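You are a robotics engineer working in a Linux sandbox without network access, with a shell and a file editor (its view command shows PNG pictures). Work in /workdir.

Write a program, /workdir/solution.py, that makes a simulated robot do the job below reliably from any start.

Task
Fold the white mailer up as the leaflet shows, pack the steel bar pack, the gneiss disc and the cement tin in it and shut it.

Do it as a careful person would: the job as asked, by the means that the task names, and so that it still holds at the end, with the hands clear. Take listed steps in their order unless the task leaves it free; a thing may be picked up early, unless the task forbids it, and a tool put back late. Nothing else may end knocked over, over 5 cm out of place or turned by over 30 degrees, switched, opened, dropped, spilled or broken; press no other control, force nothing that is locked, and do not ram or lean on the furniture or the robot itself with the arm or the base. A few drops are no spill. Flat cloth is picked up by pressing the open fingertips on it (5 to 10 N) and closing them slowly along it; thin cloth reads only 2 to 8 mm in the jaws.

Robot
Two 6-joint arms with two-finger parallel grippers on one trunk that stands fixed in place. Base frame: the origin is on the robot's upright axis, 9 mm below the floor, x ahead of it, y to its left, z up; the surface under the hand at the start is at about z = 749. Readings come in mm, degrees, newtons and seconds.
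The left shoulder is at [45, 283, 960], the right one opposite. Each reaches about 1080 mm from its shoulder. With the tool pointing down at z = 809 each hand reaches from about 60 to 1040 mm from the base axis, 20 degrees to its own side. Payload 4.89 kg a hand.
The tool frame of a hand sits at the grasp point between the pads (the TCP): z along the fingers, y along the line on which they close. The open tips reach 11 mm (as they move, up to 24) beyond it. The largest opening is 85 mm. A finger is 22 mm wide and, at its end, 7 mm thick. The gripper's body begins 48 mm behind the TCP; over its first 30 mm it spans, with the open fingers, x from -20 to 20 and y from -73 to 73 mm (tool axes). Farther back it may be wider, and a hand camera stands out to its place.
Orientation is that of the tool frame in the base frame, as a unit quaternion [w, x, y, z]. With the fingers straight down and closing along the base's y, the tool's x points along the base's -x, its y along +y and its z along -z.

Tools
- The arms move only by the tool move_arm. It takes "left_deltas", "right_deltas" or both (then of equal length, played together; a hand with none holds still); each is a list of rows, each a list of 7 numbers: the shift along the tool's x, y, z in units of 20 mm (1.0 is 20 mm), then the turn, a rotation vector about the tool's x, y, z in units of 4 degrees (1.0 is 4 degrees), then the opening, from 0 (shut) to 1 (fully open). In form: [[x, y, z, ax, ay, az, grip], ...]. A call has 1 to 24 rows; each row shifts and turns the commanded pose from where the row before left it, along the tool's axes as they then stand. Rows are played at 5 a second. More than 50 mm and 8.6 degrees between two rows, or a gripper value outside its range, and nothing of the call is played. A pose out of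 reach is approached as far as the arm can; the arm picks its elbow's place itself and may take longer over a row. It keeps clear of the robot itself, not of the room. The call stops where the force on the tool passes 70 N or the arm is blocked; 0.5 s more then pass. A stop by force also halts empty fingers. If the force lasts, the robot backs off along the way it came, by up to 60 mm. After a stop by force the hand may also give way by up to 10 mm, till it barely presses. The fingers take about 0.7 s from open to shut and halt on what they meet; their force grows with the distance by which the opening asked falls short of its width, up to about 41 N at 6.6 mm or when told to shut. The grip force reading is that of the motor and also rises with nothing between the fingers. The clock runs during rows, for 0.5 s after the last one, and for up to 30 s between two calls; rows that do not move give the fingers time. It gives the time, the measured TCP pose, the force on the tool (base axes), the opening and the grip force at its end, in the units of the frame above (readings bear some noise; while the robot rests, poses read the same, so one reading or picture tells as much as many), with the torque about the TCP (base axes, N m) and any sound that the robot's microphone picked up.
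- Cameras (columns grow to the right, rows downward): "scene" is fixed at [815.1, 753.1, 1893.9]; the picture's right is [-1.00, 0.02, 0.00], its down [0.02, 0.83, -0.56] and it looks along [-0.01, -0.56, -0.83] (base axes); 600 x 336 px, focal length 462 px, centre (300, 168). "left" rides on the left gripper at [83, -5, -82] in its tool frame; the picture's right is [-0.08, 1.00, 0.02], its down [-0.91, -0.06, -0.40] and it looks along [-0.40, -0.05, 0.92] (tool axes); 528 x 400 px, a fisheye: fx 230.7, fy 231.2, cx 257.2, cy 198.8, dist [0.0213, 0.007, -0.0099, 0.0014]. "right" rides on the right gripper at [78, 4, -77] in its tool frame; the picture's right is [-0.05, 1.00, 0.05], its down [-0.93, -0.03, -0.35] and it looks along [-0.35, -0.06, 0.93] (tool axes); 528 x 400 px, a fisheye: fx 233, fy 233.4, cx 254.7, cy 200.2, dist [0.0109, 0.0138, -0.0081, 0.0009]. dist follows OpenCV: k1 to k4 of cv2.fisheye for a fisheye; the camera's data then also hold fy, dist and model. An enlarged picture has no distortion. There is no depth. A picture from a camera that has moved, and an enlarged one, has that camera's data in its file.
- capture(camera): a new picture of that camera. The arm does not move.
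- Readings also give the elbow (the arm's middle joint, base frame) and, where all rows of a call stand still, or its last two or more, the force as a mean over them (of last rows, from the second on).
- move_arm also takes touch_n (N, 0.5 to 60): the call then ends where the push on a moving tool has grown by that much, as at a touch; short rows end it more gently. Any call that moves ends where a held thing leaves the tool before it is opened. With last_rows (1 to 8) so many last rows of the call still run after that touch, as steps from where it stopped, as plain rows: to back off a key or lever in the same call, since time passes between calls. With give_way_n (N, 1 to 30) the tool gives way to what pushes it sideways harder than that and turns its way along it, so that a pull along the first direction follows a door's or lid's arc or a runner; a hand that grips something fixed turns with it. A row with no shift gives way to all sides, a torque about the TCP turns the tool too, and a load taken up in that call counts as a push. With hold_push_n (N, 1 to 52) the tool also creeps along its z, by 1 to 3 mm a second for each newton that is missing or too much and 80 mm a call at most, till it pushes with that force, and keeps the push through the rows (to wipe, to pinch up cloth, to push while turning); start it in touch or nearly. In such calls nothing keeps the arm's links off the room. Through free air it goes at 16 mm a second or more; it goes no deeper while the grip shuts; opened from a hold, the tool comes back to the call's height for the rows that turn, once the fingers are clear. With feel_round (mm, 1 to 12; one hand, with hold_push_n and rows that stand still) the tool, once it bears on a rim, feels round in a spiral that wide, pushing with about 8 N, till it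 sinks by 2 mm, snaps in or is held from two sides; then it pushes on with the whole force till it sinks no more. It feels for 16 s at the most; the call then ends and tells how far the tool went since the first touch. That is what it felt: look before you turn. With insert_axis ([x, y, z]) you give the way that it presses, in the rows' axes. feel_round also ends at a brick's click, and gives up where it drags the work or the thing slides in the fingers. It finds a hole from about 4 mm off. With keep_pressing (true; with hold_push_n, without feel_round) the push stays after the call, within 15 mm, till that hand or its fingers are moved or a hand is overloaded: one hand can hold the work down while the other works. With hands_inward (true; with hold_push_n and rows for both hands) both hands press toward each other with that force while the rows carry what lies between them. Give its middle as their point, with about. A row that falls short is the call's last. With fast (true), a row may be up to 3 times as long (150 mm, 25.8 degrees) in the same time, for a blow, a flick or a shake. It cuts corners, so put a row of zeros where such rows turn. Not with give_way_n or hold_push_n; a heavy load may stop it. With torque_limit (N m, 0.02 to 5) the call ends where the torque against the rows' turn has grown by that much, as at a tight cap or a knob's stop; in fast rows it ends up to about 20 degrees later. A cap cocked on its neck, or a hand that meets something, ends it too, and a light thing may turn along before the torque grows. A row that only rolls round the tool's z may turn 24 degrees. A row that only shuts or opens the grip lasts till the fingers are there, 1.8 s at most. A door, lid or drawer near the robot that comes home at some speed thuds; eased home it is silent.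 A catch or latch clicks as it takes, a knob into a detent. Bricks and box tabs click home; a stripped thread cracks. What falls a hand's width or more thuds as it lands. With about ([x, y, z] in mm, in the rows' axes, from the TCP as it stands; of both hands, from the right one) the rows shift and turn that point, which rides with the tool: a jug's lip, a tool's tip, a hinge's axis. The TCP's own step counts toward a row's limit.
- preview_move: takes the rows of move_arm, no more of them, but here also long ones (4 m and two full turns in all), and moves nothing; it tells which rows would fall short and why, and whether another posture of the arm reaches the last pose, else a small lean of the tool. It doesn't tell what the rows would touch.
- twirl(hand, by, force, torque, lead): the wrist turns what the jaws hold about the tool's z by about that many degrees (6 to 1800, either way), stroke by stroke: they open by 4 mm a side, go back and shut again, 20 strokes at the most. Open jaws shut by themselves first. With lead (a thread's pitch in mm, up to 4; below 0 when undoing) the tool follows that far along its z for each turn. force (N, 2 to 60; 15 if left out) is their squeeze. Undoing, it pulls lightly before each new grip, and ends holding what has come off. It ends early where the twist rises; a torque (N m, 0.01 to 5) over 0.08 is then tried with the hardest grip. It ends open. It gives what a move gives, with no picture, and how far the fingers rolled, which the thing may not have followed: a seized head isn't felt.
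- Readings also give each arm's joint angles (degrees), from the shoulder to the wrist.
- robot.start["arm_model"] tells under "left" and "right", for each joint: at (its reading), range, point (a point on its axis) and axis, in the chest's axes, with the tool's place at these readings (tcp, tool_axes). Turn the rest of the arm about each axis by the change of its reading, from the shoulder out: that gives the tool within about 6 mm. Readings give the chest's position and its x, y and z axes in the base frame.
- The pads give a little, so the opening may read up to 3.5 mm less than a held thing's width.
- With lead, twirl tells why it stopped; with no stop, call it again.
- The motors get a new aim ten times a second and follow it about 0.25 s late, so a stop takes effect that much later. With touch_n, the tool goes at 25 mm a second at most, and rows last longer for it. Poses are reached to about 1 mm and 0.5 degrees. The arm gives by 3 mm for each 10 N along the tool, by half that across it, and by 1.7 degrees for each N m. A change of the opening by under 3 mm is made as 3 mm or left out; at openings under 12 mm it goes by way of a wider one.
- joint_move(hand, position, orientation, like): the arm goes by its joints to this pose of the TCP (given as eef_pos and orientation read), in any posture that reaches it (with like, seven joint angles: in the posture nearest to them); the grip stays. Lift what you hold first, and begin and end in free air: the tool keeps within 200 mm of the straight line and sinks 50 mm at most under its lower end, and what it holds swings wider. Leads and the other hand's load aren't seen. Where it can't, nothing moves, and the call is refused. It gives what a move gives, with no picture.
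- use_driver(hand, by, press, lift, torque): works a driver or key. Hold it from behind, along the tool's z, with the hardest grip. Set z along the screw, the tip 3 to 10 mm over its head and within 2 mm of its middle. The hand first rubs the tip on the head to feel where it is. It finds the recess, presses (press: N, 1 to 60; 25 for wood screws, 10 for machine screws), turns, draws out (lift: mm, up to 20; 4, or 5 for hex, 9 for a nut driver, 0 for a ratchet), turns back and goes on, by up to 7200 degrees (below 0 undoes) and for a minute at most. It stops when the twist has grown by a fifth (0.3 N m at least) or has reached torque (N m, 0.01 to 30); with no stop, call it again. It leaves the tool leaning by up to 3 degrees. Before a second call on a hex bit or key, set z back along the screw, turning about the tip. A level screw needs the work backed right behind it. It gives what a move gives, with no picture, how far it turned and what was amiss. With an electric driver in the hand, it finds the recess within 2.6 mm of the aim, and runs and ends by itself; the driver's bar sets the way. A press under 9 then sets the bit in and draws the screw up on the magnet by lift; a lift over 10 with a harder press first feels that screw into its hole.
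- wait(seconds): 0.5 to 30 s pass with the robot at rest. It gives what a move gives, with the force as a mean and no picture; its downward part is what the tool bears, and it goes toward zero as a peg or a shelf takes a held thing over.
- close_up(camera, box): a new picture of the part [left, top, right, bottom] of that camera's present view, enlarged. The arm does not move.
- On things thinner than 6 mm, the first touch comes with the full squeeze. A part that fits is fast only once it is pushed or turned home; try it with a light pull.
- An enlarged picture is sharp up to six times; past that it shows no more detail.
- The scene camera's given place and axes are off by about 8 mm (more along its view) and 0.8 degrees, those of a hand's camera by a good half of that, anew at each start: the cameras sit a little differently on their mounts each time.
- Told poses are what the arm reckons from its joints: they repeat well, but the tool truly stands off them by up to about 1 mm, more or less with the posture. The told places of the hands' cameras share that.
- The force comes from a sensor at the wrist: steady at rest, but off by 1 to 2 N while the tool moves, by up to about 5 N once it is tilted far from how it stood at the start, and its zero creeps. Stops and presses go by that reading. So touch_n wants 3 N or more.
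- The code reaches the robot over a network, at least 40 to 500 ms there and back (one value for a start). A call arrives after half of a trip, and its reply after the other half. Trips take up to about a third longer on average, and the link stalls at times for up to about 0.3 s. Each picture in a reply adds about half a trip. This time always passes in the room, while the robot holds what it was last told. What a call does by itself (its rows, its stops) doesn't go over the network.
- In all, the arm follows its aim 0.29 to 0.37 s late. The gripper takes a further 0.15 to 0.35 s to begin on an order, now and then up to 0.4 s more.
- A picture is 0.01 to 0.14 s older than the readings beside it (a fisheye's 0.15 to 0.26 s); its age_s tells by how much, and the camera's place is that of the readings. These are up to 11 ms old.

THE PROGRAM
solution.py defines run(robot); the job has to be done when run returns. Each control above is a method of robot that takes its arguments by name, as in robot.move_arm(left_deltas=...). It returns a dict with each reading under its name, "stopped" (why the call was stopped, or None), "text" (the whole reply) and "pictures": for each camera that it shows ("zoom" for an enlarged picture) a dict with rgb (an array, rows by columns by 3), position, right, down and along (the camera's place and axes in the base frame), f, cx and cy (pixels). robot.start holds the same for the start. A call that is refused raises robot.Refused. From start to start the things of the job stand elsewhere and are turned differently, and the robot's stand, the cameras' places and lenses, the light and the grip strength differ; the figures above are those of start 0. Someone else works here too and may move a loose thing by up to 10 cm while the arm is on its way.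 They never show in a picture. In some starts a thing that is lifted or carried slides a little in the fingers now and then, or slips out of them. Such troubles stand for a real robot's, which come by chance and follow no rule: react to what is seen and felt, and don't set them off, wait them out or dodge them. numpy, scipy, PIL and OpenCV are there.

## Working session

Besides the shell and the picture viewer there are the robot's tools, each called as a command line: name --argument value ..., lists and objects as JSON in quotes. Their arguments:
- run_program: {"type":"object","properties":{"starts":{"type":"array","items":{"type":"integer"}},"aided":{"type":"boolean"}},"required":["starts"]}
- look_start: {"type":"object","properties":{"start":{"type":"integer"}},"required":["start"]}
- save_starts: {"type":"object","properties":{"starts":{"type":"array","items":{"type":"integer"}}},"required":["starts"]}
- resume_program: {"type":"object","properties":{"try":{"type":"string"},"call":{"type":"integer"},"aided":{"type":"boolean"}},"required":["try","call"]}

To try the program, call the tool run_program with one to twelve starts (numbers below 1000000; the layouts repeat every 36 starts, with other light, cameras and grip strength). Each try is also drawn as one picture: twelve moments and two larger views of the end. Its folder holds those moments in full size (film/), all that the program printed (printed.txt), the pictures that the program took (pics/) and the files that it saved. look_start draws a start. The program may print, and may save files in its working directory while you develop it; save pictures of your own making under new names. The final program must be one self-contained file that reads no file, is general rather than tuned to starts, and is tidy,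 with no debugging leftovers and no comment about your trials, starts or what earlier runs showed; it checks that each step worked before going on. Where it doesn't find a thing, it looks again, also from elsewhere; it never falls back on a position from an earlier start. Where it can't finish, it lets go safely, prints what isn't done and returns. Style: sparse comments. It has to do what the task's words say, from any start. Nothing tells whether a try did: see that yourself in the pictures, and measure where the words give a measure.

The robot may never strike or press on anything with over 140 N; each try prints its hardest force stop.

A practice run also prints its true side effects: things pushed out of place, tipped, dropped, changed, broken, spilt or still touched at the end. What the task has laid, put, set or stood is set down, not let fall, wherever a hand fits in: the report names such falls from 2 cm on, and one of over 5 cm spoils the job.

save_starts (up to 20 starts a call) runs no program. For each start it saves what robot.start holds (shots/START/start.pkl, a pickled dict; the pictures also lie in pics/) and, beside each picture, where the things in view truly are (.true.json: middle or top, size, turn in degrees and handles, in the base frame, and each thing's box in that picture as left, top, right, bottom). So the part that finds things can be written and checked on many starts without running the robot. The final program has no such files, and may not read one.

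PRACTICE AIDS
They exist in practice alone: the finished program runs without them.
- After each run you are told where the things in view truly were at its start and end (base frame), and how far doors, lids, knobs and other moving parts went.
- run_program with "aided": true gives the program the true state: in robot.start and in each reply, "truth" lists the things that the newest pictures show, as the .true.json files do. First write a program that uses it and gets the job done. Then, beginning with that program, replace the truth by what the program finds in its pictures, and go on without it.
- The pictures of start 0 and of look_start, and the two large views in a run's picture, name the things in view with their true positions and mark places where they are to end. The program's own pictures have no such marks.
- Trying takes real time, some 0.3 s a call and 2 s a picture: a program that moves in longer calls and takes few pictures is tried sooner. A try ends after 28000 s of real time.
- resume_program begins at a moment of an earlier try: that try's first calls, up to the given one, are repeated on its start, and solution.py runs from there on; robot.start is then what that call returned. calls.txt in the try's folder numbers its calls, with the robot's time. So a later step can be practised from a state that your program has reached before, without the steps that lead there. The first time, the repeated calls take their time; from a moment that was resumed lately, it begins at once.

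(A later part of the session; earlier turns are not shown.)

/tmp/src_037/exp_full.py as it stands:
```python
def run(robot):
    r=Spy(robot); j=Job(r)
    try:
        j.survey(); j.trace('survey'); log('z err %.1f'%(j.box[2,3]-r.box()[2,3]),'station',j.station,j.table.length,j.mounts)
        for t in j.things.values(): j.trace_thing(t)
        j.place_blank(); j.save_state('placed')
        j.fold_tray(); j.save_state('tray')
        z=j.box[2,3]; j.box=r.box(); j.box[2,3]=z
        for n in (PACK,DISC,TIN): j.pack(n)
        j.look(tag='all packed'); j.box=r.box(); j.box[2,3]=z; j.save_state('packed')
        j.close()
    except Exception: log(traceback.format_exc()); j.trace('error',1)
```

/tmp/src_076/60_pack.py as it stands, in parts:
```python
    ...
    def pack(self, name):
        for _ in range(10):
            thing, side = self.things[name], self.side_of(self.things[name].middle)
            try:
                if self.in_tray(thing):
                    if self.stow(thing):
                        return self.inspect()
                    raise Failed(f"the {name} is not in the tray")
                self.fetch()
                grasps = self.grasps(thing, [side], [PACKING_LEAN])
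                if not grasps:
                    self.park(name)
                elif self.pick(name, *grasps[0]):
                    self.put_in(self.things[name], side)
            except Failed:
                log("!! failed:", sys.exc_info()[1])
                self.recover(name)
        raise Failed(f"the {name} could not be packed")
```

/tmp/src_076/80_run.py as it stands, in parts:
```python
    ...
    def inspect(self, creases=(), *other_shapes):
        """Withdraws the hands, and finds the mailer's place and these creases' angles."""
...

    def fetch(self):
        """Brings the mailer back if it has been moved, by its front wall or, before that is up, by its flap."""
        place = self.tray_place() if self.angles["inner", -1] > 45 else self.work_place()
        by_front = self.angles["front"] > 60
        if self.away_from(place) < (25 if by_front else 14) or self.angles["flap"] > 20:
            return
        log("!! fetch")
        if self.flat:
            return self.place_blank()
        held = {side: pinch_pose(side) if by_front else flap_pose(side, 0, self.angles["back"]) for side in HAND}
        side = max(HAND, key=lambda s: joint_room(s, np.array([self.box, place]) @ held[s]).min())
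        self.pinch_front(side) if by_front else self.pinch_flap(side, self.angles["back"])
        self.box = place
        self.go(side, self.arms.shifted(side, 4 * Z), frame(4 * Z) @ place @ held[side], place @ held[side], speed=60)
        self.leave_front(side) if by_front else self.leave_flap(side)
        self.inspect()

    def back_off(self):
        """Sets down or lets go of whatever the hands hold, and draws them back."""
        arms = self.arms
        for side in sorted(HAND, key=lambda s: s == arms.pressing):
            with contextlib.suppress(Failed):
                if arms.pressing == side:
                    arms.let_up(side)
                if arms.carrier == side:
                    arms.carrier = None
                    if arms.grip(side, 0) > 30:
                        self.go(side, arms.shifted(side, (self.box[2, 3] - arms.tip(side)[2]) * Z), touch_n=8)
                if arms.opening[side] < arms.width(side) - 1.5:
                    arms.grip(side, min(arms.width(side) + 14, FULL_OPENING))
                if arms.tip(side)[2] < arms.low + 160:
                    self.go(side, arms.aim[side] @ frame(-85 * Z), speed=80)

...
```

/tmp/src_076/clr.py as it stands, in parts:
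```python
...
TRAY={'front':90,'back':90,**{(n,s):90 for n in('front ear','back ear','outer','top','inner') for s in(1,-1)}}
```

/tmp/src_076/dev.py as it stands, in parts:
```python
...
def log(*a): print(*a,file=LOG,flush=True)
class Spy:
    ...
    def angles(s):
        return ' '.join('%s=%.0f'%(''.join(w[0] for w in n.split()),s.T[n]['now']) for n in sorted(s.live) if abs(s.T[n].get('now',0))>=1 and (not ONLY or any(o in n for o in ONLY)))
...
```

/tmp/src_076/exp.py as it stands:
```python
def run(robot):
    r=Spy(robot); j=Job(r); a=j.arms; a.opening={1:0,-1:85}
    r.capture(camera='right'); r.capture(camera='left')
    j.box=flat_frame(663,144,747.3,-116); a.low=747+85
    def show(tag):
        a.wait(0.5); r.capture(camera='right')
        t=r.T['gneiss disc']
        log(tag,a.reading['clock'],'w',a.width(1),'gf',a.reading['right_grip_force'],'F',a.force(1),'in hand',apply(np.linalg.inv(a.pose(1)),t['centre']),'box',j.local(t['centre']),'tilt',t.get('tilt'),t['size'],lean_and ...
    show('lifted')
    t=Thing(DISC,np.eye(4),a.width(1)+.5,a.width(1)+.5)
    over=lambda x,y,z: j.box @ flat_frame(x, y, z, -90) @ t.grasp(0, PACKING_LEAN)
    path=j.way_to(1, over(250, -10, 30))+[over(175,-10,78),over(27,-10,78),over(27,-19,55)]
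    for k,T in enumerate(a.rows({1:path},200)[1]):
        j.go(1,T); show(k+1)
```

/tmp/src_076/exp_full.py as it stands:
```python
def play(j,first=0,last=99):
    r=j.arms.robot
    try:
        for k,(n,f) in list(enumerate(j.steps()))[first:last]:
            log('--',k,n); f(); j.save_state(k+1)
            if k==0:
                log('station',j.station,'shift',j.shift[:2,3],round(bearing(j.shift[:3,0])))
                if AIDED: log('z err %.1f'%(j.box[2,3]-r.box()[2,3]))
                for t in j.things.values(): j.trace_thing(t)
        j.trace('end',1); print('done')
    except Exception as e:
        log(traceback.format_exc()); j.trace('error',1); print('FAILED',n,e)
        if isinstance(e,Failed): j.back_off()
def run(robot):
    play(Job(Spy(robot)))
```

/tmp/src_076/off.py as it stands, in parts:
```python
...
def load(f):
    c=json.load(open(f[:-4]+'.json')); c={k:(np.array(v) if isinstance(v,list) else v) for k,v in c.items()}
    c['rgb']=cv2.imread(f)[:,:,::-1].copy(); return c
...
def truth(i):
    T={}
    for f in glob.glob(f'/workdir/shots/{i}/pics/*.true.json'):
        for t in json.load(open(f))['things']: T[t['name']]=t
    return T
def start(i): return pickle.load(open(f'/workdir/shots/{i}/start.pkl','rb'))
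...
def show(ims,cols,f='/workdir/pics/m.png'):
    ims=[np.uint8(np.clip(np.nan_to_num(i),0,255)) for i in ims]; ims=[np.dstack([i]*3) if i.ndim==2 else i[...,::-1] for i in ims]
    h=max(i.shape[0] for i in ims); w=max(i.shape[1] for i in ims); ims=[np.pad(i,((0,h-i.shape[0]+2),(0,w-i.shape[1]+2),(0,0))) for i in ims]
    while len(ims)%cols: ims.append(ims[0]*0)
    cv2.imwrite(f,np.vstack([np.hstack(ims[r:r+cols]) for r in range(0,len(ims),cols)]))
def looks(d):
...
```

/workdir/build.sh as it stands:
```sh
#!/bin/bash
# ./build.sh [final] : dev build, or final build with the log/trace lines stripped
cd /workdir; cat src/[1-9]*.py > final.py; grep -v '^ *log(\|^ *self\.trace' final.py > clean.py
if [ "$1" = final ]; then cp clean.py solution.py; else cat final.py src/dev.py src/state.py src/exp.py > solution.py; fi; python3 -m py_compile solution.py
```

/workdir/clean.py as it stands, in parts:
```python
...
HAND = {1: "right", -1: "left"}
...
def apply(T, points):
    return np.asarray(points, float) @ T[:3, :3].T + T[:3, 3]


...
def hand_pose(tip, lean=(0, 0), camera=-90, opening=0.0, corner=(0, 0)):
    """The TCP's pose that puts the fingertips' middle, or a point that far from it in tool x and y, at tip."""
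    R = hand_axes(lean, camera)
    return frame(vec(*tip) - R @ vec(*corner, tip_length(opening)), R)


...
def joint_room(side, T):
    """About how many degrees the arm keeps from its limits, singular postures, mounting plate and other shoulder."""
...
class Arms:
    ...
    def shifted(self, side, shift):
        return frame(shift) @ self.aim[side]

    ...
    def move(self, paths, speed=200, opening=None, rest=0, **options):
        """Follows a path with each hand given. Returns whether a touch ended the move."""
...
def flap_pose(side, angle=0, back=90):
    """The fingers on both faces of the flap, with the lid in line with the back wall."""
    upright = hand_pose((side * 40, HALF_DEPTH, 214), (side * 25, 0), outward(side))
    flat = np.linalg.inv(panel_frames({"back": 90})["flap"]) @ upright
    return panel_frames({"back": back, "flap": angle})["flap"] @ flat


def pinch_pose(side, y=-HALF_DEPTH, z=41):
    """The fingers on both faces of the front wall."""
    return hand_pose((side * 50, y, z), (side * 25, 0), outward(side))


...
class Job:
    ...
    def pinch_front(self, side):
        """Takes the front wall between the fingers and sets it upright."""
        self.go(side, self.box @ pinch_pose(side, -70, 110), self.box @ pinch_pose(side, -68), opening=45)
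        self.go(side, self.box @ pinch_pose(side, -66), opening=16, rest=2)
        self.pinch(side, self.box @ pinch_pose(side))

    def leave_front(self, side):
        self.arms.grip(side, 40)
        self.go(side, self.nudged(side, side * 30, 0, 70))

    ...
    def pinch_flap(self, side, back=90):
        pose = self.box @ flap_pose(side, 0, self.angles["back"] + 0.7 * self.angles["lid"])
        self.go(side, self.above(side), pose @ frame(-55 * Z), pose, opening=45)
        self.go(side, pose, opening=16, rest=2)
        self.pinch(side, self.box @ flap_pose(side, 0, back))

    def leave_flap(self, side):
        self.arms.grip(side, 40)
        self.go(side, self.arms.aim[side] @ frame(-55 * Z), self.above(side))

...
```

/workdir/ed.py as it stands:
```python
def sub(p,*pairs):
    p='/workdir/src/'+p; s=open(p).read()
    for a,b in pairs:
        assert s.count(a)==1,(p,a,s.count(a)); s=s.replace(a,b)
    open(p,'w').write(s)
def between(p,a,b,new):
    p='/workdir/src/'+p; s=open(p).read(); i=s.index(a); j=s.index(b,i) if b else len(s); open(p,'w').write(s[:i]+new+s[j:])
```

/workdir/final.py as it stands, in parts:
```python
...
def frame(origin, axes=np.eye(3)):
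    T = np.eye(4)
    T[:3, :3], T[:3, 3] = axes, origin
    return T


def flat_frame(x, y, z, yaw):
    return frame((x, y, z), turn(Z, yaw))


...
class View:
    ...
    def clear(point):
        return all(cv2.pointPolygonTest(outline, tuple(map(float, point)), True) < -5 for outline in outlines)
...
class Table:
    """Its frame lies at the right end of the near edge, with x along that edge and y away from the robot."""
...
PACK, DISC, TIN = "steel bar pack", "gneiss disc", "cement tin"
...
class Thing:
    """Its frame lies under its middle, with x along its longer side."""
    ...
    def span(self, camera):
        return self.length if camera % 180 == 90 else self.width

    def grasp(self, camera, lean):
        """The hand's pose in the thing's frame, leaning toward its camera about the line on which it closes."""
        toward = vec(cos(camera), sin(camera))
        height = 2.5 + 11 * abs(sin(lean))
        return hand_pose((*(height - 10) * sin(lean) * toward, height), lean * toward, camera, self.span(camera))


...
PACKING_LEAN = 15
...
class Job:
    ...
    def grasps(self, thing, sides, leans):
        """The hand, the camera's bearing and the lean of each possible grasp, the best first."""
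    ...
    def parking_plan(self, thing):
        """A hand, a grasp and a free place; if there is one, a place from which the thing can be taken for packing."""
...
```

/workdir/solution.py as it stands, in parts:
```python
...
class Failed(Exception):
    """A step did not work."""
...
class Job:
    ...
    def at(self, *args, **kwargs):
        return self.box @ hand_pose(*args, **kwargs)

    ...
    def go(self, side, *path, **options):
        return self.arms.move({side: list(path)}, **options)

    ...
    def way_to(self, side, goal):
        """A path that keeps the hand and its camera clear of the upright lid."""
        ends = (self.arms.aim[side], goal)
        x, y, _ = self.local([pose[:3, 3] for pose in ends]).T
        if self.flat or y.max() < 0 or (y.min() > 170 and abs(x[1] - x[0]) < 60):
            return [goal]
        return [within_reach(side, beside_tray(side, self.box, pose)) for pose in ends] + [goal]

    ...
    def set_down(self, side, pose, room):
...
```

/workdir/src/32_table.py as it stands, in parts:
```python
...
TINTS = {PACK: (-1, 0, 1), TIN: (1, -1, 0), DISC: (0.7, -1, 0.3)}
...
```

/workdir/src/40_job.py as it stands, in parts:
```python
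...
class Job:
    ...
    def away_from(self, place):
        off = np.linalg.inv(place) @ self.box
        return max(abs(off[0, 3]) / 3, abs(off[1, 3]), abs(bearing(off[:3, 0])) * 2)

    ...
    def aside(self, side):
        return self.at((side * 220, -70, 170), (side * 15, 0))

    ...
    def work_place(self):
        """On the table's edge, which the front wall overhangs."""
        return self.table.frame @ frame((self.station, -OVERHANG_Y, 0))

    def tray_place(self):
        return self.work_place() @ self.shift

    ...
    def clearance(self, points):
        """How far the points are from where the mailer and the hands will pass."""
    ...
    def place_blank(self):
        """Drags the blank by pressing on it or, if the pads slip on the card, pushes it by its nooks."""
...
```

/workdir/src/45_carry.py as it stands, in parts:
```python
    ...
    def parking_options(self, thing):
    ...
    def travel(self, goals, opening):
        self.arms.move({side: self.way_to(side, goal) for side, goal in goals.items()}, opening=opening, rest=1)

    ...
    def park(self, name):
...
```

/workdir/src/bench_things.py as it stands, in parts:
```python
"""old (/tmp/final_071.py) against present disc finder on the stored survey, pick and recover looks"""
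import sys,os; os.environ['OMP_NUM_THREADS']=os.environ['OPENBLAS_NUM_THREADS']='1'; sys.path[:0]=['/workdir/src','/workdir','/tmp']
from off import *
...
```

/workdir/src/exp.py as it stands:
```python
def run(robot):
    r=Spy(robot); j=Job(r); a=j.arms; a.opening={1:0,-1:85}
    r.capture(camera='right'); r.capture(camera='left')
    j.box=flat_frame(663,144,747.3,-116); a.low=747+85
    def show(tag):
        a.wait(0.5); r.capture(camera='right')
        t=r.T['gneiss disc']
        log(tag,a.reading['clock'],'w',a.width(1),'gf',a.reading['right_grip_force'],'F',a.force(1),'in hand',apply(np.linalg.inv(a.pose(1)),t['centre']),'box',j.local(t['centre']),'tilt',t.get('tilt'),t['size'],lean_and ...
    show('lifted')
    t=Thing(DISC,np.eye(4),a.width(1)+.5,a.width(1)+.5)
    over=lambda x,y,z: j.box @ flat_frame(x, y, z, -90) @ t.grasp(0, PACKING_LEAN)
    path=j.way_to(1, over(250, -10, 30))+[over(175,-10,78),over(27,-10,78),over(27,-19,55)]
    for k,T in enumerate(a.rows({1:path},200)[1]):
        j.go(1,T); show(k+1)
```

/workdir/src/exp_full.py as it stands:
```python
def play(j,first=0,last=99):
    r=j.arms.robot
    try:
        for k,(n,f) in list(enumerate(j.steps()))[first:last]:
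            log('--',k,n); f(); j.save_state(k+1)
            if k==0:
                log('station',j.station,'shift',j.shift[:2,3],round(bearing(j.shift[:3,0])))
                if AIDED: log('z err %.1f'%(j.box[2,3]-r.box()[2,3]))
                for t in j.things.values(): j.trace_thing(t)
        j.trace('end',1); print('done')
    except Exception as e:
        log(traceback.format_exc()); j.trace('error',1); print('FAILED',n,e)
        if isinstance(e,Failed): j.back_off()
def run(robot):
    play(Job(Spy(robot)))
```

```bash
cd /workdir && cat > src/bench_wall.py <<'E'
"""can a thing that has fallen beside the tray be taken again?"""
import sys,os; os.environ['OMP_NUM_THREADS']=os.environ['OPENBLAS_NUM_THREADS']='1'; sys.path[:0]=['/workdir/src','/workdir']
from off import *
from clr import *
import final; final.log=lambda *a:0
from multiprocessing import Pool
def one(d):
    st=pickle.load(open(f'/workdir/runs/{d}/state_10.pkl','rb')); out=[d]
    j=Job.__new__(Job); j.box,j.angles,j.station,j.shift=st['box'],st['angles'],st['station'],st['more']['shift']; j.table=Table.__new__(Table); j.table.__dict__.update(st['table'])
    for name,l,w in((DISC,52,52),(PACK,68,44),(PACK,76,49)):
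      for side in(1,-1):
        row=[]
        for gap,y,yaw in((1,-10,0),(1,10,0),(8,-30,0),(12,-10,15),(12,-10,-15),(25,-10,0),(45,-10,0)):
            t=Thing(name,j.box@flat_frame(side*(105+w/2+gap),y,0,-90+yaw),l,w); j.things={name:t}
            g=j.grasps(t,[side],[PACKING_LEAN]); how='D'
            if not g:
                try: g=[j.parking_plan(t)[:3]]; how='P'
                except Failed: row.append('NONE'); continue
            s,c,le=g[0]; T=np.linalg.inv(j.box)@t.place@t.grasp(c,le)
            hit=clear(T,min(85,t.span(c)+18),TRAY,lim=3)+clear(T@frame(-50*Z),85,TRAY,lim=3)+clear(T@frame(-100*Z),85,TRAY,lim=3)
            row.append('%s%d/%d'%(how,c,le)+(' !'+hit if hit else ''))
        out.append('  %s %d %+d: '%(name[:5],l,side)+'  '.join(row))
    return '\n'.join(out)
with Pool(2) as p: print(*p.map(one,sys.argv[1:]),sep='\n')
E
time python3 src/bench_wall.py 069_start258 069_start252 069_start259 069_start254
```

```text
069_start258
  gneis 52 +1: P75/24  P255/-28  D75/15  D60/15  D90/15  D75/15  D60/15
  gneis 52 -1: P105/-28  P105/-28  D285/15  D270/15  D300/15  D285/15  D300/15
  steel 68 +1: NONE  NONE  P90/15  NONE  P90/15  P270/-28  P90/15
  steel 68 -1: NONE  NONE  P90/-15  P90/-15  NONE  P90/-28  P90/-15
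  steel 76 +1: NONE  NONE  NONE  NONE  NONE  NONE  NONE
  steel 76 -1: NONE  NONE  NONE  NONE  NONE  NONE  NONE
069_start252
  gneis 52 +1: P75/24  P255/-28  D75/15  D60/15  D90/15  D75/15  D60/15
  gneis 52 -1: P105/-28  P105/-28  D285/15  D270/15  D300/15  D285/15  D300/15
  steel 68 +1: NONE  NONE  P90/15  NONE  P90/15  P270/-28  P90/15
  steel 68 -1: NONE  NONE  P90/-15  P90/-15  NONE  P90/-28  P90/-15
  steel 76 +1: NONE  NONE  NONE  NONE  NONE  NONE  NONE
  steel 76 -1: NONE  NONE  NONE  NONE  NONE  NONE  NONE
069_start259
  gneis 52 +1: P255/-28  P255/-28  D75/15  D60/15  D90/15  D75/15  D60/15
  gneis 52 -1: P105/-28  P105/-28  D285/15  D270/15  D300/15  D285/15  D285/15
  steel 68 +1: NONE  NONE  P90/15  NONE  P90/15  P270/-28  P90/15
  steel 68 -1: NONE  NONE  P90/-15  P270/15  NONE  P90/-28  P90/-15
  steel 76 +1: NONE  NONE  NONE  NONE  NONE  NONE  NONE
  steel 76 -1: NONE  NONE  NONE  NONE  NONE  NONE  NONE
069_start254
  gneis 52 +1: P255/-28  P255/-28  D75/15  D60/15  D90/15  D75/15  D60/15
  gneis 52 -1: P105/-28  P105/-28  D285/15  D270/15  D300/15  D285/15  D285/15
  steel 68 +1: NONE  NONE  P90/15  NONE  P90/15  P270/-28  P90/15
  steel 68 -1: NONE  NONE  P90/-15  P270/15  NONE  P90/-28  P90/-15
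  steel 76 +1: NONE  NONE  NONE  NONE  NONE  NONE  NONE
  steel 76 -1: NONE  NONE  NONE  NONE  NONE  NONE  NONE
real	0m4.687s
user	0m8.606s
sys	0m0.089s
```

```bash
cd /workdir && grep -l '!! fetch' runs/*/log.txt; python3 - <<'E'
import sys; sys.path.insert(0,'/workdir')
from ed import *
between('80_run.py','    def fetch(self):','    def back_off(self):','''    def take_to(self, place):
        """Moves the mailer by its front wall or, before that is up, by its flap."""
        by_front = self.angles["front"] > 60
        held = {side: pinch_pose(side) if by_front else flap_pose(side, 0, self.angles["back"]) for side in HAND}
        side = max(HAND, key=lambda s: joint_room(s, np.array([self.box, place]) @ held[s]).min())
        self.travel({s: self.aside(s) for s in HAND}, 0)
        self.pinch_front(side) if by_front else self.pinch_flap(side, self.angles["back"])
        self.box = place
        way = [self.arms.shifted(side, 4 * Z), frame(4 * Z) @ place @ held[side], place @ held[side]]
        self.arms.move({side: way, -side: [self.aside(-side)]}, speed=60)
        self.leave_front(side) if by_front else self.leave_flap(side)
        self.inspect()

    def fetch(self):
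        """Brings the mailer back if it has been moved."""
        place = self.tray_place() if self.angles["inner", -1] > 45 else self.work_place()
        if self.away_from(place) >= (25 if self.angles["front"] > 60 else 14) and self.angles["flap"] <= 20:
            log("!! fetch")
            self.place_blank() if self.flat else self.take_to(place)

''')
sub('60_pack.py',('''                if not grasps:
                    self.park(name)
''','''                if not grasps:
                    hemmed_in = self.clearance(thing.middle) < 40 and not any(self.parking_options(thing))
                    if hemmed_in:
                        self.take_to(self.tray_place() @ frame(-side * 85 * X))
                    self.park(name)
'''))
E
./build.sh final
sed -i 's/^                try: g=\[j.parking_plan(t)\[:3\]\]; how=.P.$/                how="P"\n                if not any(j.parking_options(t)): j.box=j.tray_place()@frame(-side*85*X); how="T"\n                try: g=[j.parking_plan(t)[:3]]/; s/^            t=Thing(name,j.box@/            j.box=st["box"]; t=Thing(name,j.box@/' src/bench_wall.py
python3 src/bench_wall.py $(ls runs/0[56]*/state_10.pkl | cut -d/ -f2) > /tmp/wall.txt; grep -c . /tmp/wall.txt; grep -o 'NONE\| [DPT][0-9]\| !' /tmp/wall.txt | cut -c1-2 | sort | uniq -c; grep -B7 'NONE\|!' /tmp/wall.txt | grep 'NONE\|!\|start' | head -20 | cut -c1-200
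python3 - <<'E'
import sys; sys.path[:0]=['/workdir/src','/workdir']
from off import *; from final import *
R=[]
for f in sorted(glob.glob('/workdir/runs/0[56]*/state_10.pkl')):
    b=pickle.load(open(f,'rb'))['box']
    R.append([v for d in(-85,0,85) for v in [joint_room(s,b@frame(d*X)@hand_pose((s*220,-70,170),(s*15,0))) for s in HAND]+[max(joint_room(s,b@frame(d*X)@pinch_pose(s)) for s in HAND)]])
print(len(R),np.min(R,0).round())
E
```

```text
runs/044_start2/log.txt
runs/064_start146/log.txt
runs/065_start146/log.txt
392
    560  D
    672  P
   1120  T
56 [38. 29. 50. 26. 26. 38. 17. 26. 27.]
```

```bash
cd /workdir && cat > src/exp_wall.py <<'E'
STAGED=set(); _put=Job.put_in
def put_in(self,thing,side):
    """practice only: lay each thing against the tray's wall once, and let the recovery take it from there"""
    if thing.name in STAGED: return _put(self,thing,side)
    STAGED.add(thing.name); w=thing.width; k=int(abs(self.arms.robot.start['right_eef_pos'][0])*10)+len(STAGED); y=(-25,-10,0)[k%3]
    over=lambda x,z: self.box @ flat_frame(side*x, y, z, -90) @ thing.grasp(0, PACKING_LEAN)
    f=lambda x,z: self.at((side*x,y,z),(side*20,0))
    self.go(side,*self.way_to(side,over(250,30)),over(200,30)); self.set_down(side,over(200,0),10); self.go(side,over(200,60))
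    self.go(side,f(225+w/2,60),f(225+w/2,7),opening=0); self.go(side,f(105+w+13+(1,6)[k%2],7),speed=50); self.go(side,f(200,7),f(200,60),over((125,155)[k//2%2],78))
    log('!! staged',thing.name,y); self.arms.carrier=side
    raise Failed('staged')
Job.put_in=put_in
E
cat src/exp_wall.py src/exp_full.py > src/exp.py; ./build.sh
```

```text
(no output)
```

run_program --starts '[312,313,314,315]' --aided true

```text
start 312: the program ran to its end; ended at 1050 s after 479 calls; force stops 0; side effects: none; picture: runs/077_start312/film.png
truly, at the start (base frame, mm): white mailer middle [718.0, 94.0, 749.0], turned -144.0 degrees; steel bar pack middle [509.0, -109.0, 756.0], turned -107.0 degrees; white mailer inside top [720.0, 91.0, 751.0], turned -144.0 degrees; gneiss disc middle [977.0, 297.0, 757.0], turned -134.0 degrees; cement tin middle [355.0, -119.0, 757.0], turned -8.0 degrees; white mailer right back ear middle [669.0, -55.0, 749.0], turned to 0.0 degrees (shut 90.0, open 0.0); white mailer right inner wall middle [553.0, -26.0, 749.0], turned to 0.0 degrees (shut 90.0, open 0.0); white mailer front wall middle [663.0, 169.0, 749.0], turned to 0.0 degrees (shut 90.0, open 0.0); white mailer right lid wing middle [734.0, -123.0, 749.0], turned to 0.0 degrees (shut 90.0, open 0.0); white mailer right wall top middle [581.0, -5.0, 749.0], turned to 0.0 degrees (shut 90.0, open 0.0); white mailer right outer wall middle [609.0, 15.0, 749.0], turned to 0.0 degrees (shut 90.0, open 0.0); white mailer left front ear middle [767.0, 244.0, 749.0], turned to -0.0 degrees (shut 90.0, open 0.0); white mailer right front ear middle [561.0, 94.0, 749.0], turned to -0.0 degrees (shut 90.0, open 0.0); white mailer back wall middle [773.0, 19.0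, 749.0], turned to -0.0 degrees (shut 90.0, open 0.0); white mailer lid middle [826.0, -55.0, 749.0], turned to -0.0 degrees (shut 90.0, open 0.0); white mailer left outer wall middle [827.0, 174.0, 749.0], turned to 0.0 degrees (shut 90.0, open 0.0)
truly, at the end (base frame, mm): white mailer right wall top middle [605.0, -27.0, 813.0], turned to 89.7 degrees (shut 90.0, open 0.0); white mailer left wall top middle [723.0, 135.0, 813.0], turned to 83.4 degrees (shut 90.0, open 0.0); white mailer right outer wall middle [603.0, -30.0, 781.0], turned to 89.6 degrees (shut 90.0, open 0.0); white mailer left outer wall middle [725.0, 138.0, 781.0], turned to 89.6 degrees (shut 90.0, open 0.0); white mailer right inner wall middle [608.0, -24.0, 782.0], turned to 89.6 degrees (shut 90.0, open 0.0); white mailer right lid wing middle [612.0, -19.0, 787.0], turned to 95.2 degrees (shut 90.0, open 0.0); white mailer left inner wall middle [721.0, 132.0, 782.0], turned to 95.9 degrees (shut 90.0, open 0.0); white mailer left lid wing middle [718.0, 127.0, 787.0], turned to 93.9 degrees (shut 90.0, open 0.0); white mailer lid middle [665.0, 54.0, 810.0], turned to 91.0 degrees (shut 90.0, open 0.0); white mailer front wall middle [614.0, 90.0, 781.0], turned to 89.2 degrees (shut 90.0, open 0.0); white mailer tuck flap middle [617.0, 89.0, 780.0], turned to 88.6 degrees (shut 90.0, open 0.0); white mailer back wall middle [714.0, 18.0, 781.0], turned to 91.2 degrees (shut 90.0, open 0.0)
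truly, parts that move: white mailer right back ear turns from 90 (shut) to 0 (open) degrees: 0 at the start, -12.6 to 156.8 on the way, 89.5 at the end; white mailer right inner wall turns from 90 (shut) to 0 (open) degrees: 0 at the start, 0 to 120.4 on the way, 89.6 at the end; white mailer front wall turns from 90 (shut) to 0 (open) degrees: 0 at the start, -4.2 to 147.1 on the way, 89.2 at the end; white mailer right lid wing turns from 90 (shut) to 0 (open) degrees: 0 at the start, 0 to 161.1 on the way, 95.2 at the end; white mailer right wall top turns from 90 (shut) to 0 (open) degrees: 0 at the start, 0 to 99.2 on the way, 89.7 at the end; white mailer right outer wall turns from 90 (shut) to 0 (open) degrees: 0 at the start, 0 to 90.4 on the way, 89.6 at the end; white mailer left front ear turns from 90 (shut) to 0 (open) degrees: -0 at the start, -28.3 to 161.4 on the way, 89.5 at the end; white mailer right front ear turns from 90 (shut) to 0 (open) degrees: -0 at the start, -28.3 to 158.2 on the way, 89.5 at the end
done

start 313: the program ran to its end; ended at 1088 s after 593 calls; force stops 0; side effects: sp box hangs over the edge; picture: runs/077_start313/film.png
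truly, at the start (base frame, mm): white mailer middle [731.0, 237.0, 740.0], turned -144.0 degrees; steel bar pack middle [898.0, 470.0, 747.0], turned -4.0 degrees; white mailer inside top [734.0, 234.0, 741.0], turned -144.0 degrees; gneiss disc middle [597.0, -31.0, 748.0], turned 119.0 degrees; cement tin middle [760.0, -76.0, 747.0], turned -159.0 degrees; white mailer right inner wall middle [567.0, 116.0, 740.0], turned to 0.0 degrees (shut 90.0, open 0.0); white mailer right back ear middle [683.0, 88.0, 740.0], turned to 0.0 degrees (shut 90.0, open 0.0); white mailer right wall top middle [595.0, 136.0, 740.0], turned to 0.0 degrees (shut 90.0, open 0.0); white mailer right lid wing middle [749.0, 20.0, 740.0], turned to 0.0 degrees (shut 90.0, open 0.0); white mailer right outer wall middle [623.0, 157.0, 740.0], turned to 0.0 degrees (shut 90.0, open 0.0); white mailer right front ear middle [575.0, 235.0, 740.0], turned to -0.0 degrees (shut 90.0, open 0.0); white mailer front wall middle [676.0, 312.0, 740.0], turned to 0.0 degrees (shut 90.0, open 0.0); white mailer back wall middle [787.0, 162.0, 740.0], turned to -0.0 degrees (shut 90.0, open 0.0); white mailer lid middle [841.0, 89.0, 740.0], turned to -0.0 degrees (shut 90.0, open 0.0); white mailer left front ear middle [780.0, 387.0, 740.0], turned to -0.0 degrees (shut 90.0, open 0.0); white mailer tuck flap middle [893.0, 18.0, 740.0], turned to -0.0 degrees (shut 90.0, open 0.0)
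truly, at the end (base frame, mm): white mailer middle [577.0, 206.0, 740.0], turned -156.0 degrees; steel bar pack middle [629.0, 228.0, 750.0], turned -65.0 degrees; white mailer right wall top middle [486.0, 165.0, 803.0], turned to 82.6 degrees (shut 90.0, open 0.0); white mailer left wall top middle [669.0, 247.0, 803.0], turned to 91.2 degrees (shut 90.0, open 0.0); white mailer right lid wing middle [494.0, 172.0, 787.0], turned to 94.3 degrees (shut 90.0, open 0.0); white mailer right outer wall middle [483.0, 164.0, 772.0], turned to 89.6 degrees (shut 90.0, open 0.0); white mailer right inner wall middle [489.0, 167.0, 773.0], turned to 96.7 degrees (shut 90.0, open 0.0); white mailer left lid wing middle [658.0, 245.0, 787.0], turned to 94.7 degrees (shut 90.0, open 0.0); white mailer left outer wall middle [672.0, 248.0, 772.0], turned to 89.6 degrees (shut 90.0, open 0.0); white mailer lid middle [578.0, 205.0, 810.0], turned to 81.9 degrees (shut 90.0, open 0.0); white mailer tuck flap middle [553.0, 259.0, 789.0], turned to 96.8 degrees (shut 90.0, open 0.0); white mailer front wall middle [552.0, 262.0, 771.0], turned to 89.7 degrees (shut 90.0, open 0.0); white mailer back wall middle [602.0, 150.0, 772.0], turned to 91.2 degrees (shut 90.0, open 0.0)
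truly, parts that move: white mailer right inner wall turns from 90 (shut) to 0 (open) degrees: 0 at the start, 0 to 120.3 on the way, 96.7 at the end; white mailer right back ear turns from 90 (shut) to 0 (open) degrees: 0 at the start, -12.9 to 157 on the way, 89.5 at the end; white mailer right wall top turns from 90 (shut) to 0 (open) degrees: 0 at the start, 0 to 98.8 on the way, 82.6 at the end; white mailer right lid wing turns from 90 (shut) to 0 (open) degrees: 0 at the start, 0 to 159.9 on the way, 94.3 at the end; white mailer right outer wall turns from 90 (shut) to 0 (open) degrees: 0 at the start, 0 to 90.4 on the way, 89.6 at the end; white mailer right front ear turns from 90 (shut) to 0 (open) degrees: -0 at the start, -27.9 to 157.9 on the way, 89.5 at the end; white mailer front wall turns from 90 (shut) to 0 (open) degrees: 0 at the start, -4.3 to 146.9 on the way, 89.7 at the end; white mailer back wall turns from 90 (shut) to 0 (open) degrees: -0 at the start, -0.9 to 141 on the way, 91.2 at the end
FAILED shutting the lid the card did not stay folded

start 314: the program ran to its end; ended at 1010 s after 477 calls; force stops 0; side effects: none; picture: runs/077_start314/film.png
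truly, at the start (base frame, mm): white mailer middle [698.0, 99.0, 734.0], turned -125.0 degrees; steel bar pack middle [661.0, -134.0, 741.0], turned 179.0 degrees; white mailer inside top [702.0, 97.0, 735.0], turned -125.0 degrees; gneiss disc middle [514.0, -195.0, 742.0], turned 36.0 degrees; cement tin middle [889.0, 481.0, 741.0], turned -11.0 degrees; white mailer left front ear middle [695.0, 256.0, 734.0], turned to -0.0 degrees (shut 90.0, open 0.0); white mailer left wall top middle [795.0, 239.0, 734.0], turned to 0.0 degrees (shut 90.0, open 0.0); white mailer left outer wall middle [775.0, 210.0, 734.0], turned to 0.0 degrees (shut 90.0, open 0.0); white mailer left inner wall middle [814.0, 267.0, 734.0], turned to 0.0 degrees (shut 90.0, open 0.0); white mailer front wall middle [622.0, 152.0, 734.0], turned to 0.0 degrees (shut 90.0, open 0.0); white mailer right inner wall middle [583.0, -69.0, 734.0], turned to 0.0 degrees (shut 90.0, open 0.0); white mailer right wall top middle [602.0, -41.0, 734.0], turned to 0.0 degrees (shut 90.0, open 0.0); white mailer left back ear middle [846.0, 152.0, 734.0], turned to 0.0 degrees (shut 90.0, open 0.0); white mailer right outer wall middle [622.0, -12.0, 734.0], turned to 0.0 degrees (shut 90.0, open 0.0); white mailer right back ear middle [702.0, -58.0, 734.0], turned to 0.0 degrees (shut 90.0, open 0.0); white mailer right front ear middle [551.0, 46.0, 734.0], turned to -0.0 degrees (shut 90.0, open 0.0)
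truly, at the end (base frame, mm): white mailer middle [628.0, 147.0, 734.0], turned -114.0 degrees; white mailer right wall top middle [587.0, 55.0, 797.0], turned to 89.9 degrees (shut 90.0, open 0.0); white mailer left wall top middle [668.0, 239.0, 797.0], turned to 87.0 degrees (shut 90.0, open 0.0); white mailer right outer wall middle [586.0, 52.0, 766.0], turned to 89.6 degrees (shut 90.0, open 0.0); white mailer left outer wall middle [669.0, 242.0, 766.0], turned to 89.6 degrees (shut 90.0, open 0.0); white mailer right inner wall middle [589.0, 59.0, 766.0], turned to 89.5 degrees (shut 90.0, open 0.0); white mailer left inner wall middle [667.0, 235.0, 766.0], turned to 92.4 degrees (shut 90.0, open 0.0); white mailer right lid wing middle [592.0, 65.0, 771.0], turned to 96.8 degrees (shut 90.0, open 0.0); white mailer left lid wing middle [664.0, 229.0, 771.0], turned to 94.5 degrees (shut 90.0, open 0.0); white mailer lid middle [628.0, 147.0, 794.0], turned to 91.0 degrees (shut 90.0, open 0.0); white mailer front wall middle [571.0, 172.0, 765.0], turned to 89.2 degrees (shut 90.0, open 0.0); white mailer tuck flap middle [574.0, 171.0, 764.0], turned to 88.6 degrees (shut 90.0, open 0.0); white mailer back wall middle [683.0, 123.0, 765.0], turned to 91.2 degrees (shut 90.0, open 0.0)
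truly, parts that move: white mailer left front ear turns from 90 (shut) to 0 (open) degrees: -0 at the start, -27.9 to 161 on the way, 89.5 at the end; white mailer left wall top turns from 90 (shut) to 0 (open) degrees: 0 at the start, 0 to 98.4 on the way, 87 at the end; white mailer left outer wall turns from 90 (shut) to 0 (open) degrees: 0 at the start, 0 to 90.4 on the way, 89.6 at the end; white mailer left inner wall turns from 90 (shut) to 0 (open) degrees: 0 at the start, 0 to 114.3 on the way, 92.4 at the end; white mailer front wall turns from 90 (shut) to 0 (open) degrees: 0 at the start, -4.2 to 146.9 on the way, 89.2 at the end; white mailer right inner wall turns from 90 (shut) to 0 (open) degrees: 0 at the start, 0 to 118.6 on the way, 89.5 at the end; white mailer right wall top turns from 90 (shut) to 0 (open) degrees: 0 at the start, 0 to 99.1 on the way, 89.9 at the end; white mailer left back ear turns from 90 (shut) to 0 (open) degrees: 0 at the start, -14.9 to 158.6 on the way, 89.5 at the end
done

start 315: the program ran to its end; ended at 1128 s after 565 calls; force stops 0; side effects: none; picture: runs/077_start315/film.png
truly, at the start (base frame, mm): white mailer middle [660.0, 388.0, 736.0], turned -23.0 degrees; steel bar pack middle [430.0, 203.0, 742.0], turned 162.0 degrees; white mailer inside top [661.0, 391.0, 737.0], turned -23.0 degrees; gneiss disc middle [443.0, 336.0, 743.0], turned 41.0 degrees; cement tin middle [669.0, 762.0, 743.0], turned -144.0 degrees; white mailer left inner wall middle [472.0, 468.0, 736.0], turned to 0.0 degrees (shut 90.0, open 0.0); white mailer left wall top middle [503.0, 454.0, 736.0], turned to 0.0 degrees (shut 90.0, open 0.0); white mailer left outer wall middle [535.0, 441.0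, 736.0], turned to 0.0 degrees (shut 90.0, open 0.0); white mailer left back ear middle [578.0, 522.0, 736.0], turned to 0.0 degrees (shut 90.0, open 0.0); white mailer left front ear middle [506.0, 353.0, 736.0], turned to -0.0 degrees (shut 90.0, open 0.0); white mailer left lid wing middle [626.0, 604.0, 736.0], turned to 0.0 degrees (shut 90.0, open 0.0); white mailer back wall middle [696.0, 473.0, 736.0], turned to -0.0 degrees (shut 90.0, open 0.0); white mailer front wall middle [623.0, 302.0, 736.0], turned to 0.0 degrees (shut 90.0, open 0.0); white mailer lid middle [732.0, 557.0, 736.0], turned to -0.0 degrees (shut 90.0, open 0.0)
truly, at the end (base frame, mm): white mailer left wall top middle [488.0, 215.0, 799.0], turned to 93.5 degrees (shut 90.0, open 0.0); white mailer right wall top middle [466.0, 16.0, 799.0], turned to 86.2 degrees (shut 90.0, open 0.0); white mailer left outer wall middle [488.0, 219.0, 768.0], turned to 89.6 degrees (shut 90.0, open 0.0); white mailer right outer wall middle [466.0, 13.0, 768.0], turned to 89.6 degrees (shut 90.0, open 0.0); white mailer left inner wall middle [487.0, 211.0, 767.0], turned to 85.9 degrees (shut 90.0, open 0.0); white mailer left lid wing middle [487.0, 204.0, 773.0], turned to 96.4 degrees (shut 90.0, open 0.0); white mailer right inner wall middle [466.0, 20.0, 768.0], turned to 93.1 degrees (shut 90.0, open 0.0); white mailer right lid wing middle [467.0, 26.0, 773.0], turned to 95.5 degrees (shut 90.0, open 0.0); white mailer lid middle [477.0, 116.0, 796.0], turned to 91.0 degrees (shut 90.0, open 0.0); white mailer front wall middle [415.0, 122.0, 767.0], turned to 89.2 degrees (shut 90.0, open 0.0); white mailer back wall middle [537.0, 109.0, 767.0], turned to 91.2 degrees (shut 90.0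, open 0.0)
truly, parts that move: white mailer left inner wall turns from 90 (shut) to 0 (open) degrees: 0 at the start, 0 to 108.9 on the way, 85.9 at the end; white mailer left wall top turns from 90 (shut) to 0 (open) degrees: 0 at the start, 0 to 98.3 on the way, 93.5 at the end; white mailer left outer wall turns from 90 (shut) to 0 (open) degrees: 0 at the start, 0 to 90.5 on the way, 89.6 at the end; white mailer left back ear turns from 90 (shut) to 0 (open) degrees: 0 at the start, -13.1 to 157.4 on the way, 89.5 at the end; white mailer left front ear turns from 90 (shut) to 0 (open) degrees: -0 at the start, -27.9 to 162.1 on the way, 89.5 at the end; white mailer left lid wing turns from 90 (shut) to 0 (open) degrees: 0 at the start, 0 to 163.2 on the way, 96.4 at the end; white mailer back wall turns from 90 (shut) to 0 (open) degrees: -0 at the start, -0.9 to 141.1 on the way, 91.2 at the end; white mailer front wall turns from 90 (shut) to 0 (open) degrees: 0 at the start, -4.5 to 146.9 on the way, 89.2 at the end
done
```

```bash
cd /workdir && for d in runs/077_start*; do echo $d; sed -n '/^-- 10/,/^-- 13/p' $d/log.txt | grep '!!\|park\|^--\|stopped\|reach\|thing .*err' | cut -c1-90 | sed 's/   thing \(.\)[a-z ]*err \(\[[^]]*\]\).*/\1\2/' | tr '\n' ';'; echo; done; grep -H "passed its limit" runs/077*/log.txt | cut -c1-120
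```

```text
runs/077_start312
-- 10 packing the steel bar pack;s[0.4 1.4];      >> 236 stopped in row 7 (right hand): the held thing left the tool; the commanded po;!! failed: a thing slipped from the fingers;s[0.3 1.1];s[ 1.7 -0. ];s[ 1.1 -0.3];-- 11 packing the gneiss disc;g[2.6 0.2];!! staged gneiss disc 0;!! failed: staged;g[232.6 125.2];g[-0.1 -2.7];g[ 1.3 -1.2];g[ 1.3 -1.3];-- 12 packing the cement tin;c[0.1 0.5];!! staged cement tin -25;!! failed: staged;c[0.8 1.2];c[ 1.2 -0.5];-- 13 folding the right wing;
runs/077_start313
-- 10 packing the steel bar pack;s[ 1.1 -0.4];!! staged steel bar pack 0;!! failed: staged;   park steel bar pack -1 90 -40 [-739.6   81.1    0. ];s[ 0.8 -0.6];s[ 1.2 -1.1];s[ 1.9 -0.5];s[ 1.6 -0.5];-- 11 packing the gneiss disc;g[ 4.8 -2.5];!! staged gneiss disc -25;!! failed: staged;g[ -48.2 -231.5];g[9.  8.3];g[ 1.2 -0.4];g[ 1.9 -0.3];-- 12 packing the cement tin;c[ 1.1 -3. ];!! staged cement tin -10;!! failed: staged;c[  84.1 -317. ];c[ 4.  -0.5];c[ 1.5 -0.6];-- 13 folding the right wing;
runs/077_start314
-- 10 packing the steel bar pack;s[ 0.8 -0.7];!! staged steel bar pack -10;!! failed: staged;   park steel bar pack 1 270 -40 [-300.7  141.2    0. ];s[-1.   0.9];s[ 0.5 -1.1];s[ 1.9 -1.5];s[ 1.8 -1.5];-- 11 packing the gneiss disc;g[ 1.9 -0.9];!! staged gneiss disc 0;!! failed: staged;g[5.8 4.5];g[ 1.6 -0.4];g[ 1.7 -0.4];-- 12 packing the cement tin;c[-0.1 -0.6];!! staged cement tin -25;!! failed: staged;c[225.9 197.4];c[-0.4 -0.1];c[ 0.9 -0.2];-- 13 folding the right wing;
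runs/077_start315
-- 10 packing the steel bar pack;s[0.8 0.6];s[ 0.4 -0.5];s[ 0.7 -0.3];!! staged steel bar pack -25;!! failed: staged;s[136.7 331.7];   park steel bar pack -1 90 -15 [-520.3   80.7    0. ];s[0.1 0.2];s[0.4 0.4];s[1.2 0.2];s[2.1 0.5];-- 11 packing the gneiss disc;g[1.4 0.5];!! staged gneiss disc -10;!! failed: staged;g[ 83.4 415.5];g[ 0.6 -2. ];g[-0.2  1.2];g[1.8 0.7];-- 12 packing the cement tin;c[0.9 0.7];!! staged cement tin 0;!! failed: staged;c[ 0.8 -1.1];c[ 1.4 -0.2];-- 13 folding the right wing;
```

```bash
cd /workdir; sed -n '/^-- 11/,$p' runs/077_start313/log.txt | grep -v 'fits\|drift\|spot' | sed -n '/^-- 16/,$p' | cut -c1-170 | sed 's/ l[ibo]w=[0-9]*\| r[ibo]w=[0-9]*\| [lr]wt=[0-9]*//g' | head -70; python3 - <<'E'
import sys; sys.path[:0]=['/workdir/src','/workdir']
from off import *; from final import *
L=looks('077_start313'); ims=[]
for l in L:
    if l['tag'] in('look_in','pick') and l['n']>280:
        print(l['tag'],l['n'],*[(n[:3],apply(np.linalg.inv(l['true']),l['T'][n]['centre']).round().tolist(),l['T'][n]['size'][1]) for n in TINTS])
        if l['tag']=='pick' or 1: ims.append(l['V'][0].lens['rgb'][40:300,100:400])
show(ims[-8:],4)
E
```

```text
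-- 16 creasing the lid
525 938.6 rim held   l[-109    1   64] e0 w86 F[ 6 -4 25] r[220 -72 171] e1 w0 F[ 1  0 -1] box [-3 -2  0  0] bw=90 fw=90 llw=95 rlw=94 
529 949.0 lid 84     l[-109    1   63] e0 w86 F[ 5 -2 25] r[ 16 -31  76] e1 w0 F[0 0 1] box [-3 -2  0  0] fw=90 llw=95 l=83 rlw=94
538 964.6 inspected  l[-219  -69  170] e1 w0 F[2 0 0] r[220 -69 171] e1 w0 F[ 0  0 -1] box [-2 -1  0  0] bw=91 fw=90 llw=95 l=50 rlw=94 tf=49
== state 17 call 538
-- 17 shutting the lid
540 975.1 rim held   l[-108    0   64] e0 w86 F[ 6 -4 25] r[221 -69 171] e1 w0 F[ 0 -1 -1] box [-2 -1  0  0] bw=91 fw=90 llw=95 l=50 rlw=94 tf
542 981.8 straddle   l[-109    0   64] e1 w86 F[ 5 -2 25] r[ 15 -41 132] e2 w70 F[0 0 0] box [-2 -1  0  0] bw=91 fw=90 llw=95 l=50 rlw=94 tf=4
543 983.1 tuck 56 66 l[-109    0   64] e1 w86 F[ 5 -2 25] r[ 15 -44 112] e1 w70 F[ 1 -2  0] box [-2 -1  0  0] bw=91 fw=90 llw=95 l=58 rlw=94 t
544 984.2 tuck 55 82 l[-109    0   63] e1 w86 F[ 6 -2 25] r[ 15 -36 105] e1 w71 F[ 2 -3  2] box [-2 -1  0  0] bw=90 fw=90 llw=95 l=58 rlw=94 t
545 985.4 tuck 53 98 l[-109    0   64] e1 w86 F[ 5 -2 26] r[ 15 -23 101] e1 w71 F[-1 -4  1] box [-2 -1  0  0] bw=88 fw=90 llw=95 l=56 rlw=94 t
546 986.7 tuck 53 116 l[-109    0   63] e1 w86 F[ 5 -2 26] r[ 15 -10  94] e1 w71 F[-1 -4  1] box [-2 -1  0  0] bw=88 fw=90 llw=95 l=56 rlw=94 
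547 987.8 tuck 62 116 l[-109    0   63] e1 w86 F[ 5 -2 25] r[ 15 -13  84] e1 w71 F[ 0 -3  1] box [-2 -1  0  0] bw=88 fw=90 llw=95 l=63 rlw=94 
548 988.8 tuck 68 111 l[-109    0   63] e1 w86 F[ 5 -2 25] r[ 15 -16  78] e1 w71 F[ 2 -1  1] box [-2 -1  0  0] bw=89 fw=90 llw=95 l=66 rlw=94 
549 990.5 over       l[-109    0   63] e1 w86 F[ 4 -2 25] r[ 15 -34  75] e1 w70 F[-1  1  2] box [-2 -1  0  0] bw=91 fw=90 llw=95 l=80 rlw=94 t
550 992.2 near       l[-111   -1   61] e4 w87 F[ 0 -5 24] r[ 16 -66  73] e6 w71 F[4 5 8] box [  2 -19 -11   0] bw=91 fw=90 llw=95 l=82 rlw=94 
      >> 551 touch
551 993.6 home       l[-111   -1   61] e0 w87 F[ 0 -5 24] r[ 16 -67  74] e0 w70 F[1 3 3] box [  2 -19 -12   0] bw=91 fw=90 llw=95 l=82 rlw=94 
560 1009.2 inspected  l[-210  -93  170] e2 w0 F[2 0 0] r[220  -6 170] e0 w0 F[ 0 -1 -1] box [-1 -1  0  0] fw=90 llw=95 l=82 rlw=94 tf=97
!! not folded
562 1019.4 rim held   l[-109    1   63] e0 w86 F[ 5 -3 23] r[220  -6 171] e1 w0 F[ 1  0 -1] box [-1 -1  0  0] fw=90 llw=95 l=82 rlw=94 tf=97
564 1026.7 over       l[-109    1   63] e0 w86 F[ 4 -1 25] r[ 18 -38  74] e4 w71 F[ 2 -1  3] box [-1 -1  0  0] fw=90 llw=95 l=82 rlw=94 tf=97
565 1028.4 near       l[-113    0   60] e4 w87 F[-3 -3 22] r[ 18 -70  73] e4 w73 F[ 7  5 11] box [-1 -1  0  0] fw=90 llw=95 l=82 rlw=94 tf=97
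      >> 566 touch
566 1030.5 home       l[-112    0   60] e0 w86 F[-2 -5 26] r[ 17 -70  72] e0 w71 F[2 0 4] box [-1 -1  0  0] fw=90 llw=95 l=82 rlw=94 tf=97
575 1045.4 inspected  l[-203 -103  170] e0 w0 F[2 1 0] r[219  20 170] e1 w0 F[ 0  0 -1] box [-13  24  16   0] bw=91 fw=90 llw=95 l=82 rlw=94 t
!! not folded
577 1055.4 rim held   l[-109    0   63] e0 w86 F[ 5 -1 24] r[219  20 170] e0 w0 F[1 0 0] box [-13  24  16   0] bw=91 fw=90 llw=95 l=82 rlw=94 
579 1061.9 over       l[-109    1   63] e0 w86 F[ 4 -1 24] r[ 16 -36  74] e1 w71 F[ 1 -1  0] box [-13  24  16   0] bw=91 fw=90 llw=95 l=82 rlw=94 rwt
580 1063.6 near       l[-111   -1   60] e4 w86 F[-1 -4 23] r[ 16 -68  73] e4 w72 F[7 6 9] box [-13  24  16   0] bw=91 fw=90 llw=95 l=82 rlw=94
      >> 581 touch
581 1065.7 home       l[-111   -2   60] e0 w86 F[-2 -4 26] r[ 15 -70  73] e0 w70 F[0 0 4] box [-13  24  16   0] bw=91 fw=90 llw=95 l=82 rlw=94
590 1079.4 inspected  l[-208 -102  170] e1 w0 F[1 1 0] r[216  12 169] e0 w0 F[0 0 0] box [-31  43  31   0] fw=90 llw=95 l=82 rlw=94 tf=97
!! not folded
Traceback (most recent call last):
  File "solution.py", line 2093, in play
    log('--',k,n); f(); j.save_state(k+1)
                   ~^^
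  File "solution.py", line 1950, in fold
    raise Failed(trouble)
<run_path>.Failed: the card did not stay folded

591 1079.4 error      l[-208 -102  170] e1 w0 F[1 1 0] r[216  12 169] e0 w0 F[0 0 0] box [-1 -1  0  0] bw=91 fw=90 llw=95 l=82 rlw=94 t
pick 286 ('ste', [-241.0, 26.0, 9.0], 45.0) ('cem', [401.0, 191.0, 9.0], 53.0) ('gne', [369.0, 12.0, 10.0], 50.0)
look_in 300 ('ste', [-23.0, 4.0, 12.0], 45.0) ('cem', [401.0, 191.0, 9.0], 53.0) ('gne', [369.0, 12.0, 10.0], 50.0)
look_in 313 ('ste', [-55.0, 4.0, 12.0], 45.0) ('cem', [401.0, 191.0, 9.0], 53.0) ('gne', [369.0, 12.0, 10.0], 50.0)
pick 322 ('ste', [-55.0, 4.0, 12.0], 45.0) ('cem', [401.0, 191.0, 9.0], 53.0) ('gne', [369.0, 12.0, 10.0], 50.0)
look_in 346 ('ste', [-55.0, 4.0, 12.0], 45.0) ('cem', [401.0, 191.0, 9.0], 53.0) ('gne', [137.0, -29.0, 10.0], 50.0)
pick 372 ('ste', [-55.0, 4.0, 12.0], 45.0) ('cem', [401.0, 191.0, 9.0], 53.0) ('gne', [137.0, -29.0, 10.0], 50.0)
look_in 386 ('ste', [-55.0, 4.0, 12.0], 45.0) ('cem', [401.0, 191.0, 9.0], 53.0) ('gne', [27.0, -33.0, 13.0], 50.0)
look_in 399 ('ste', [-55.0, 3.0, 12.0], 45.0) ('cem', [401.0, 190.0, 9.0], 53.0) ('gne', [55.0, -29.0, 13.0], 50.0)
pick 408 ('ste', [-55.0, 3.0, 12.0], 45.0) ('cem', [401.0, 190.0, 9.0], 53.0) ('gne', [55.0, -29.0, 13.0], 50.0)
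look_in 432 ('ste', [-55.0, 3.0, 12.0], 45.0) ('cem', [144.0, -9.0, 9.0], 53.0) ('gne', [55.0, -29.0, 13.0], 50.0)
pick 458 ('ste', [-55.0, 3.0, 12.0], 45.0) ('cem', [144.0, -9.0, 9.0], 53.0) ('gne', [55.0, -29.0, 13.0], 50.0)
look_in 472 ('ste', [-55.0, 3.0, 12.0], 45.0) ('cem', [28.0, 25.0, 12.0], 53.0) ('gne', [55.0, -29.0, 13.0], 50.0)
```

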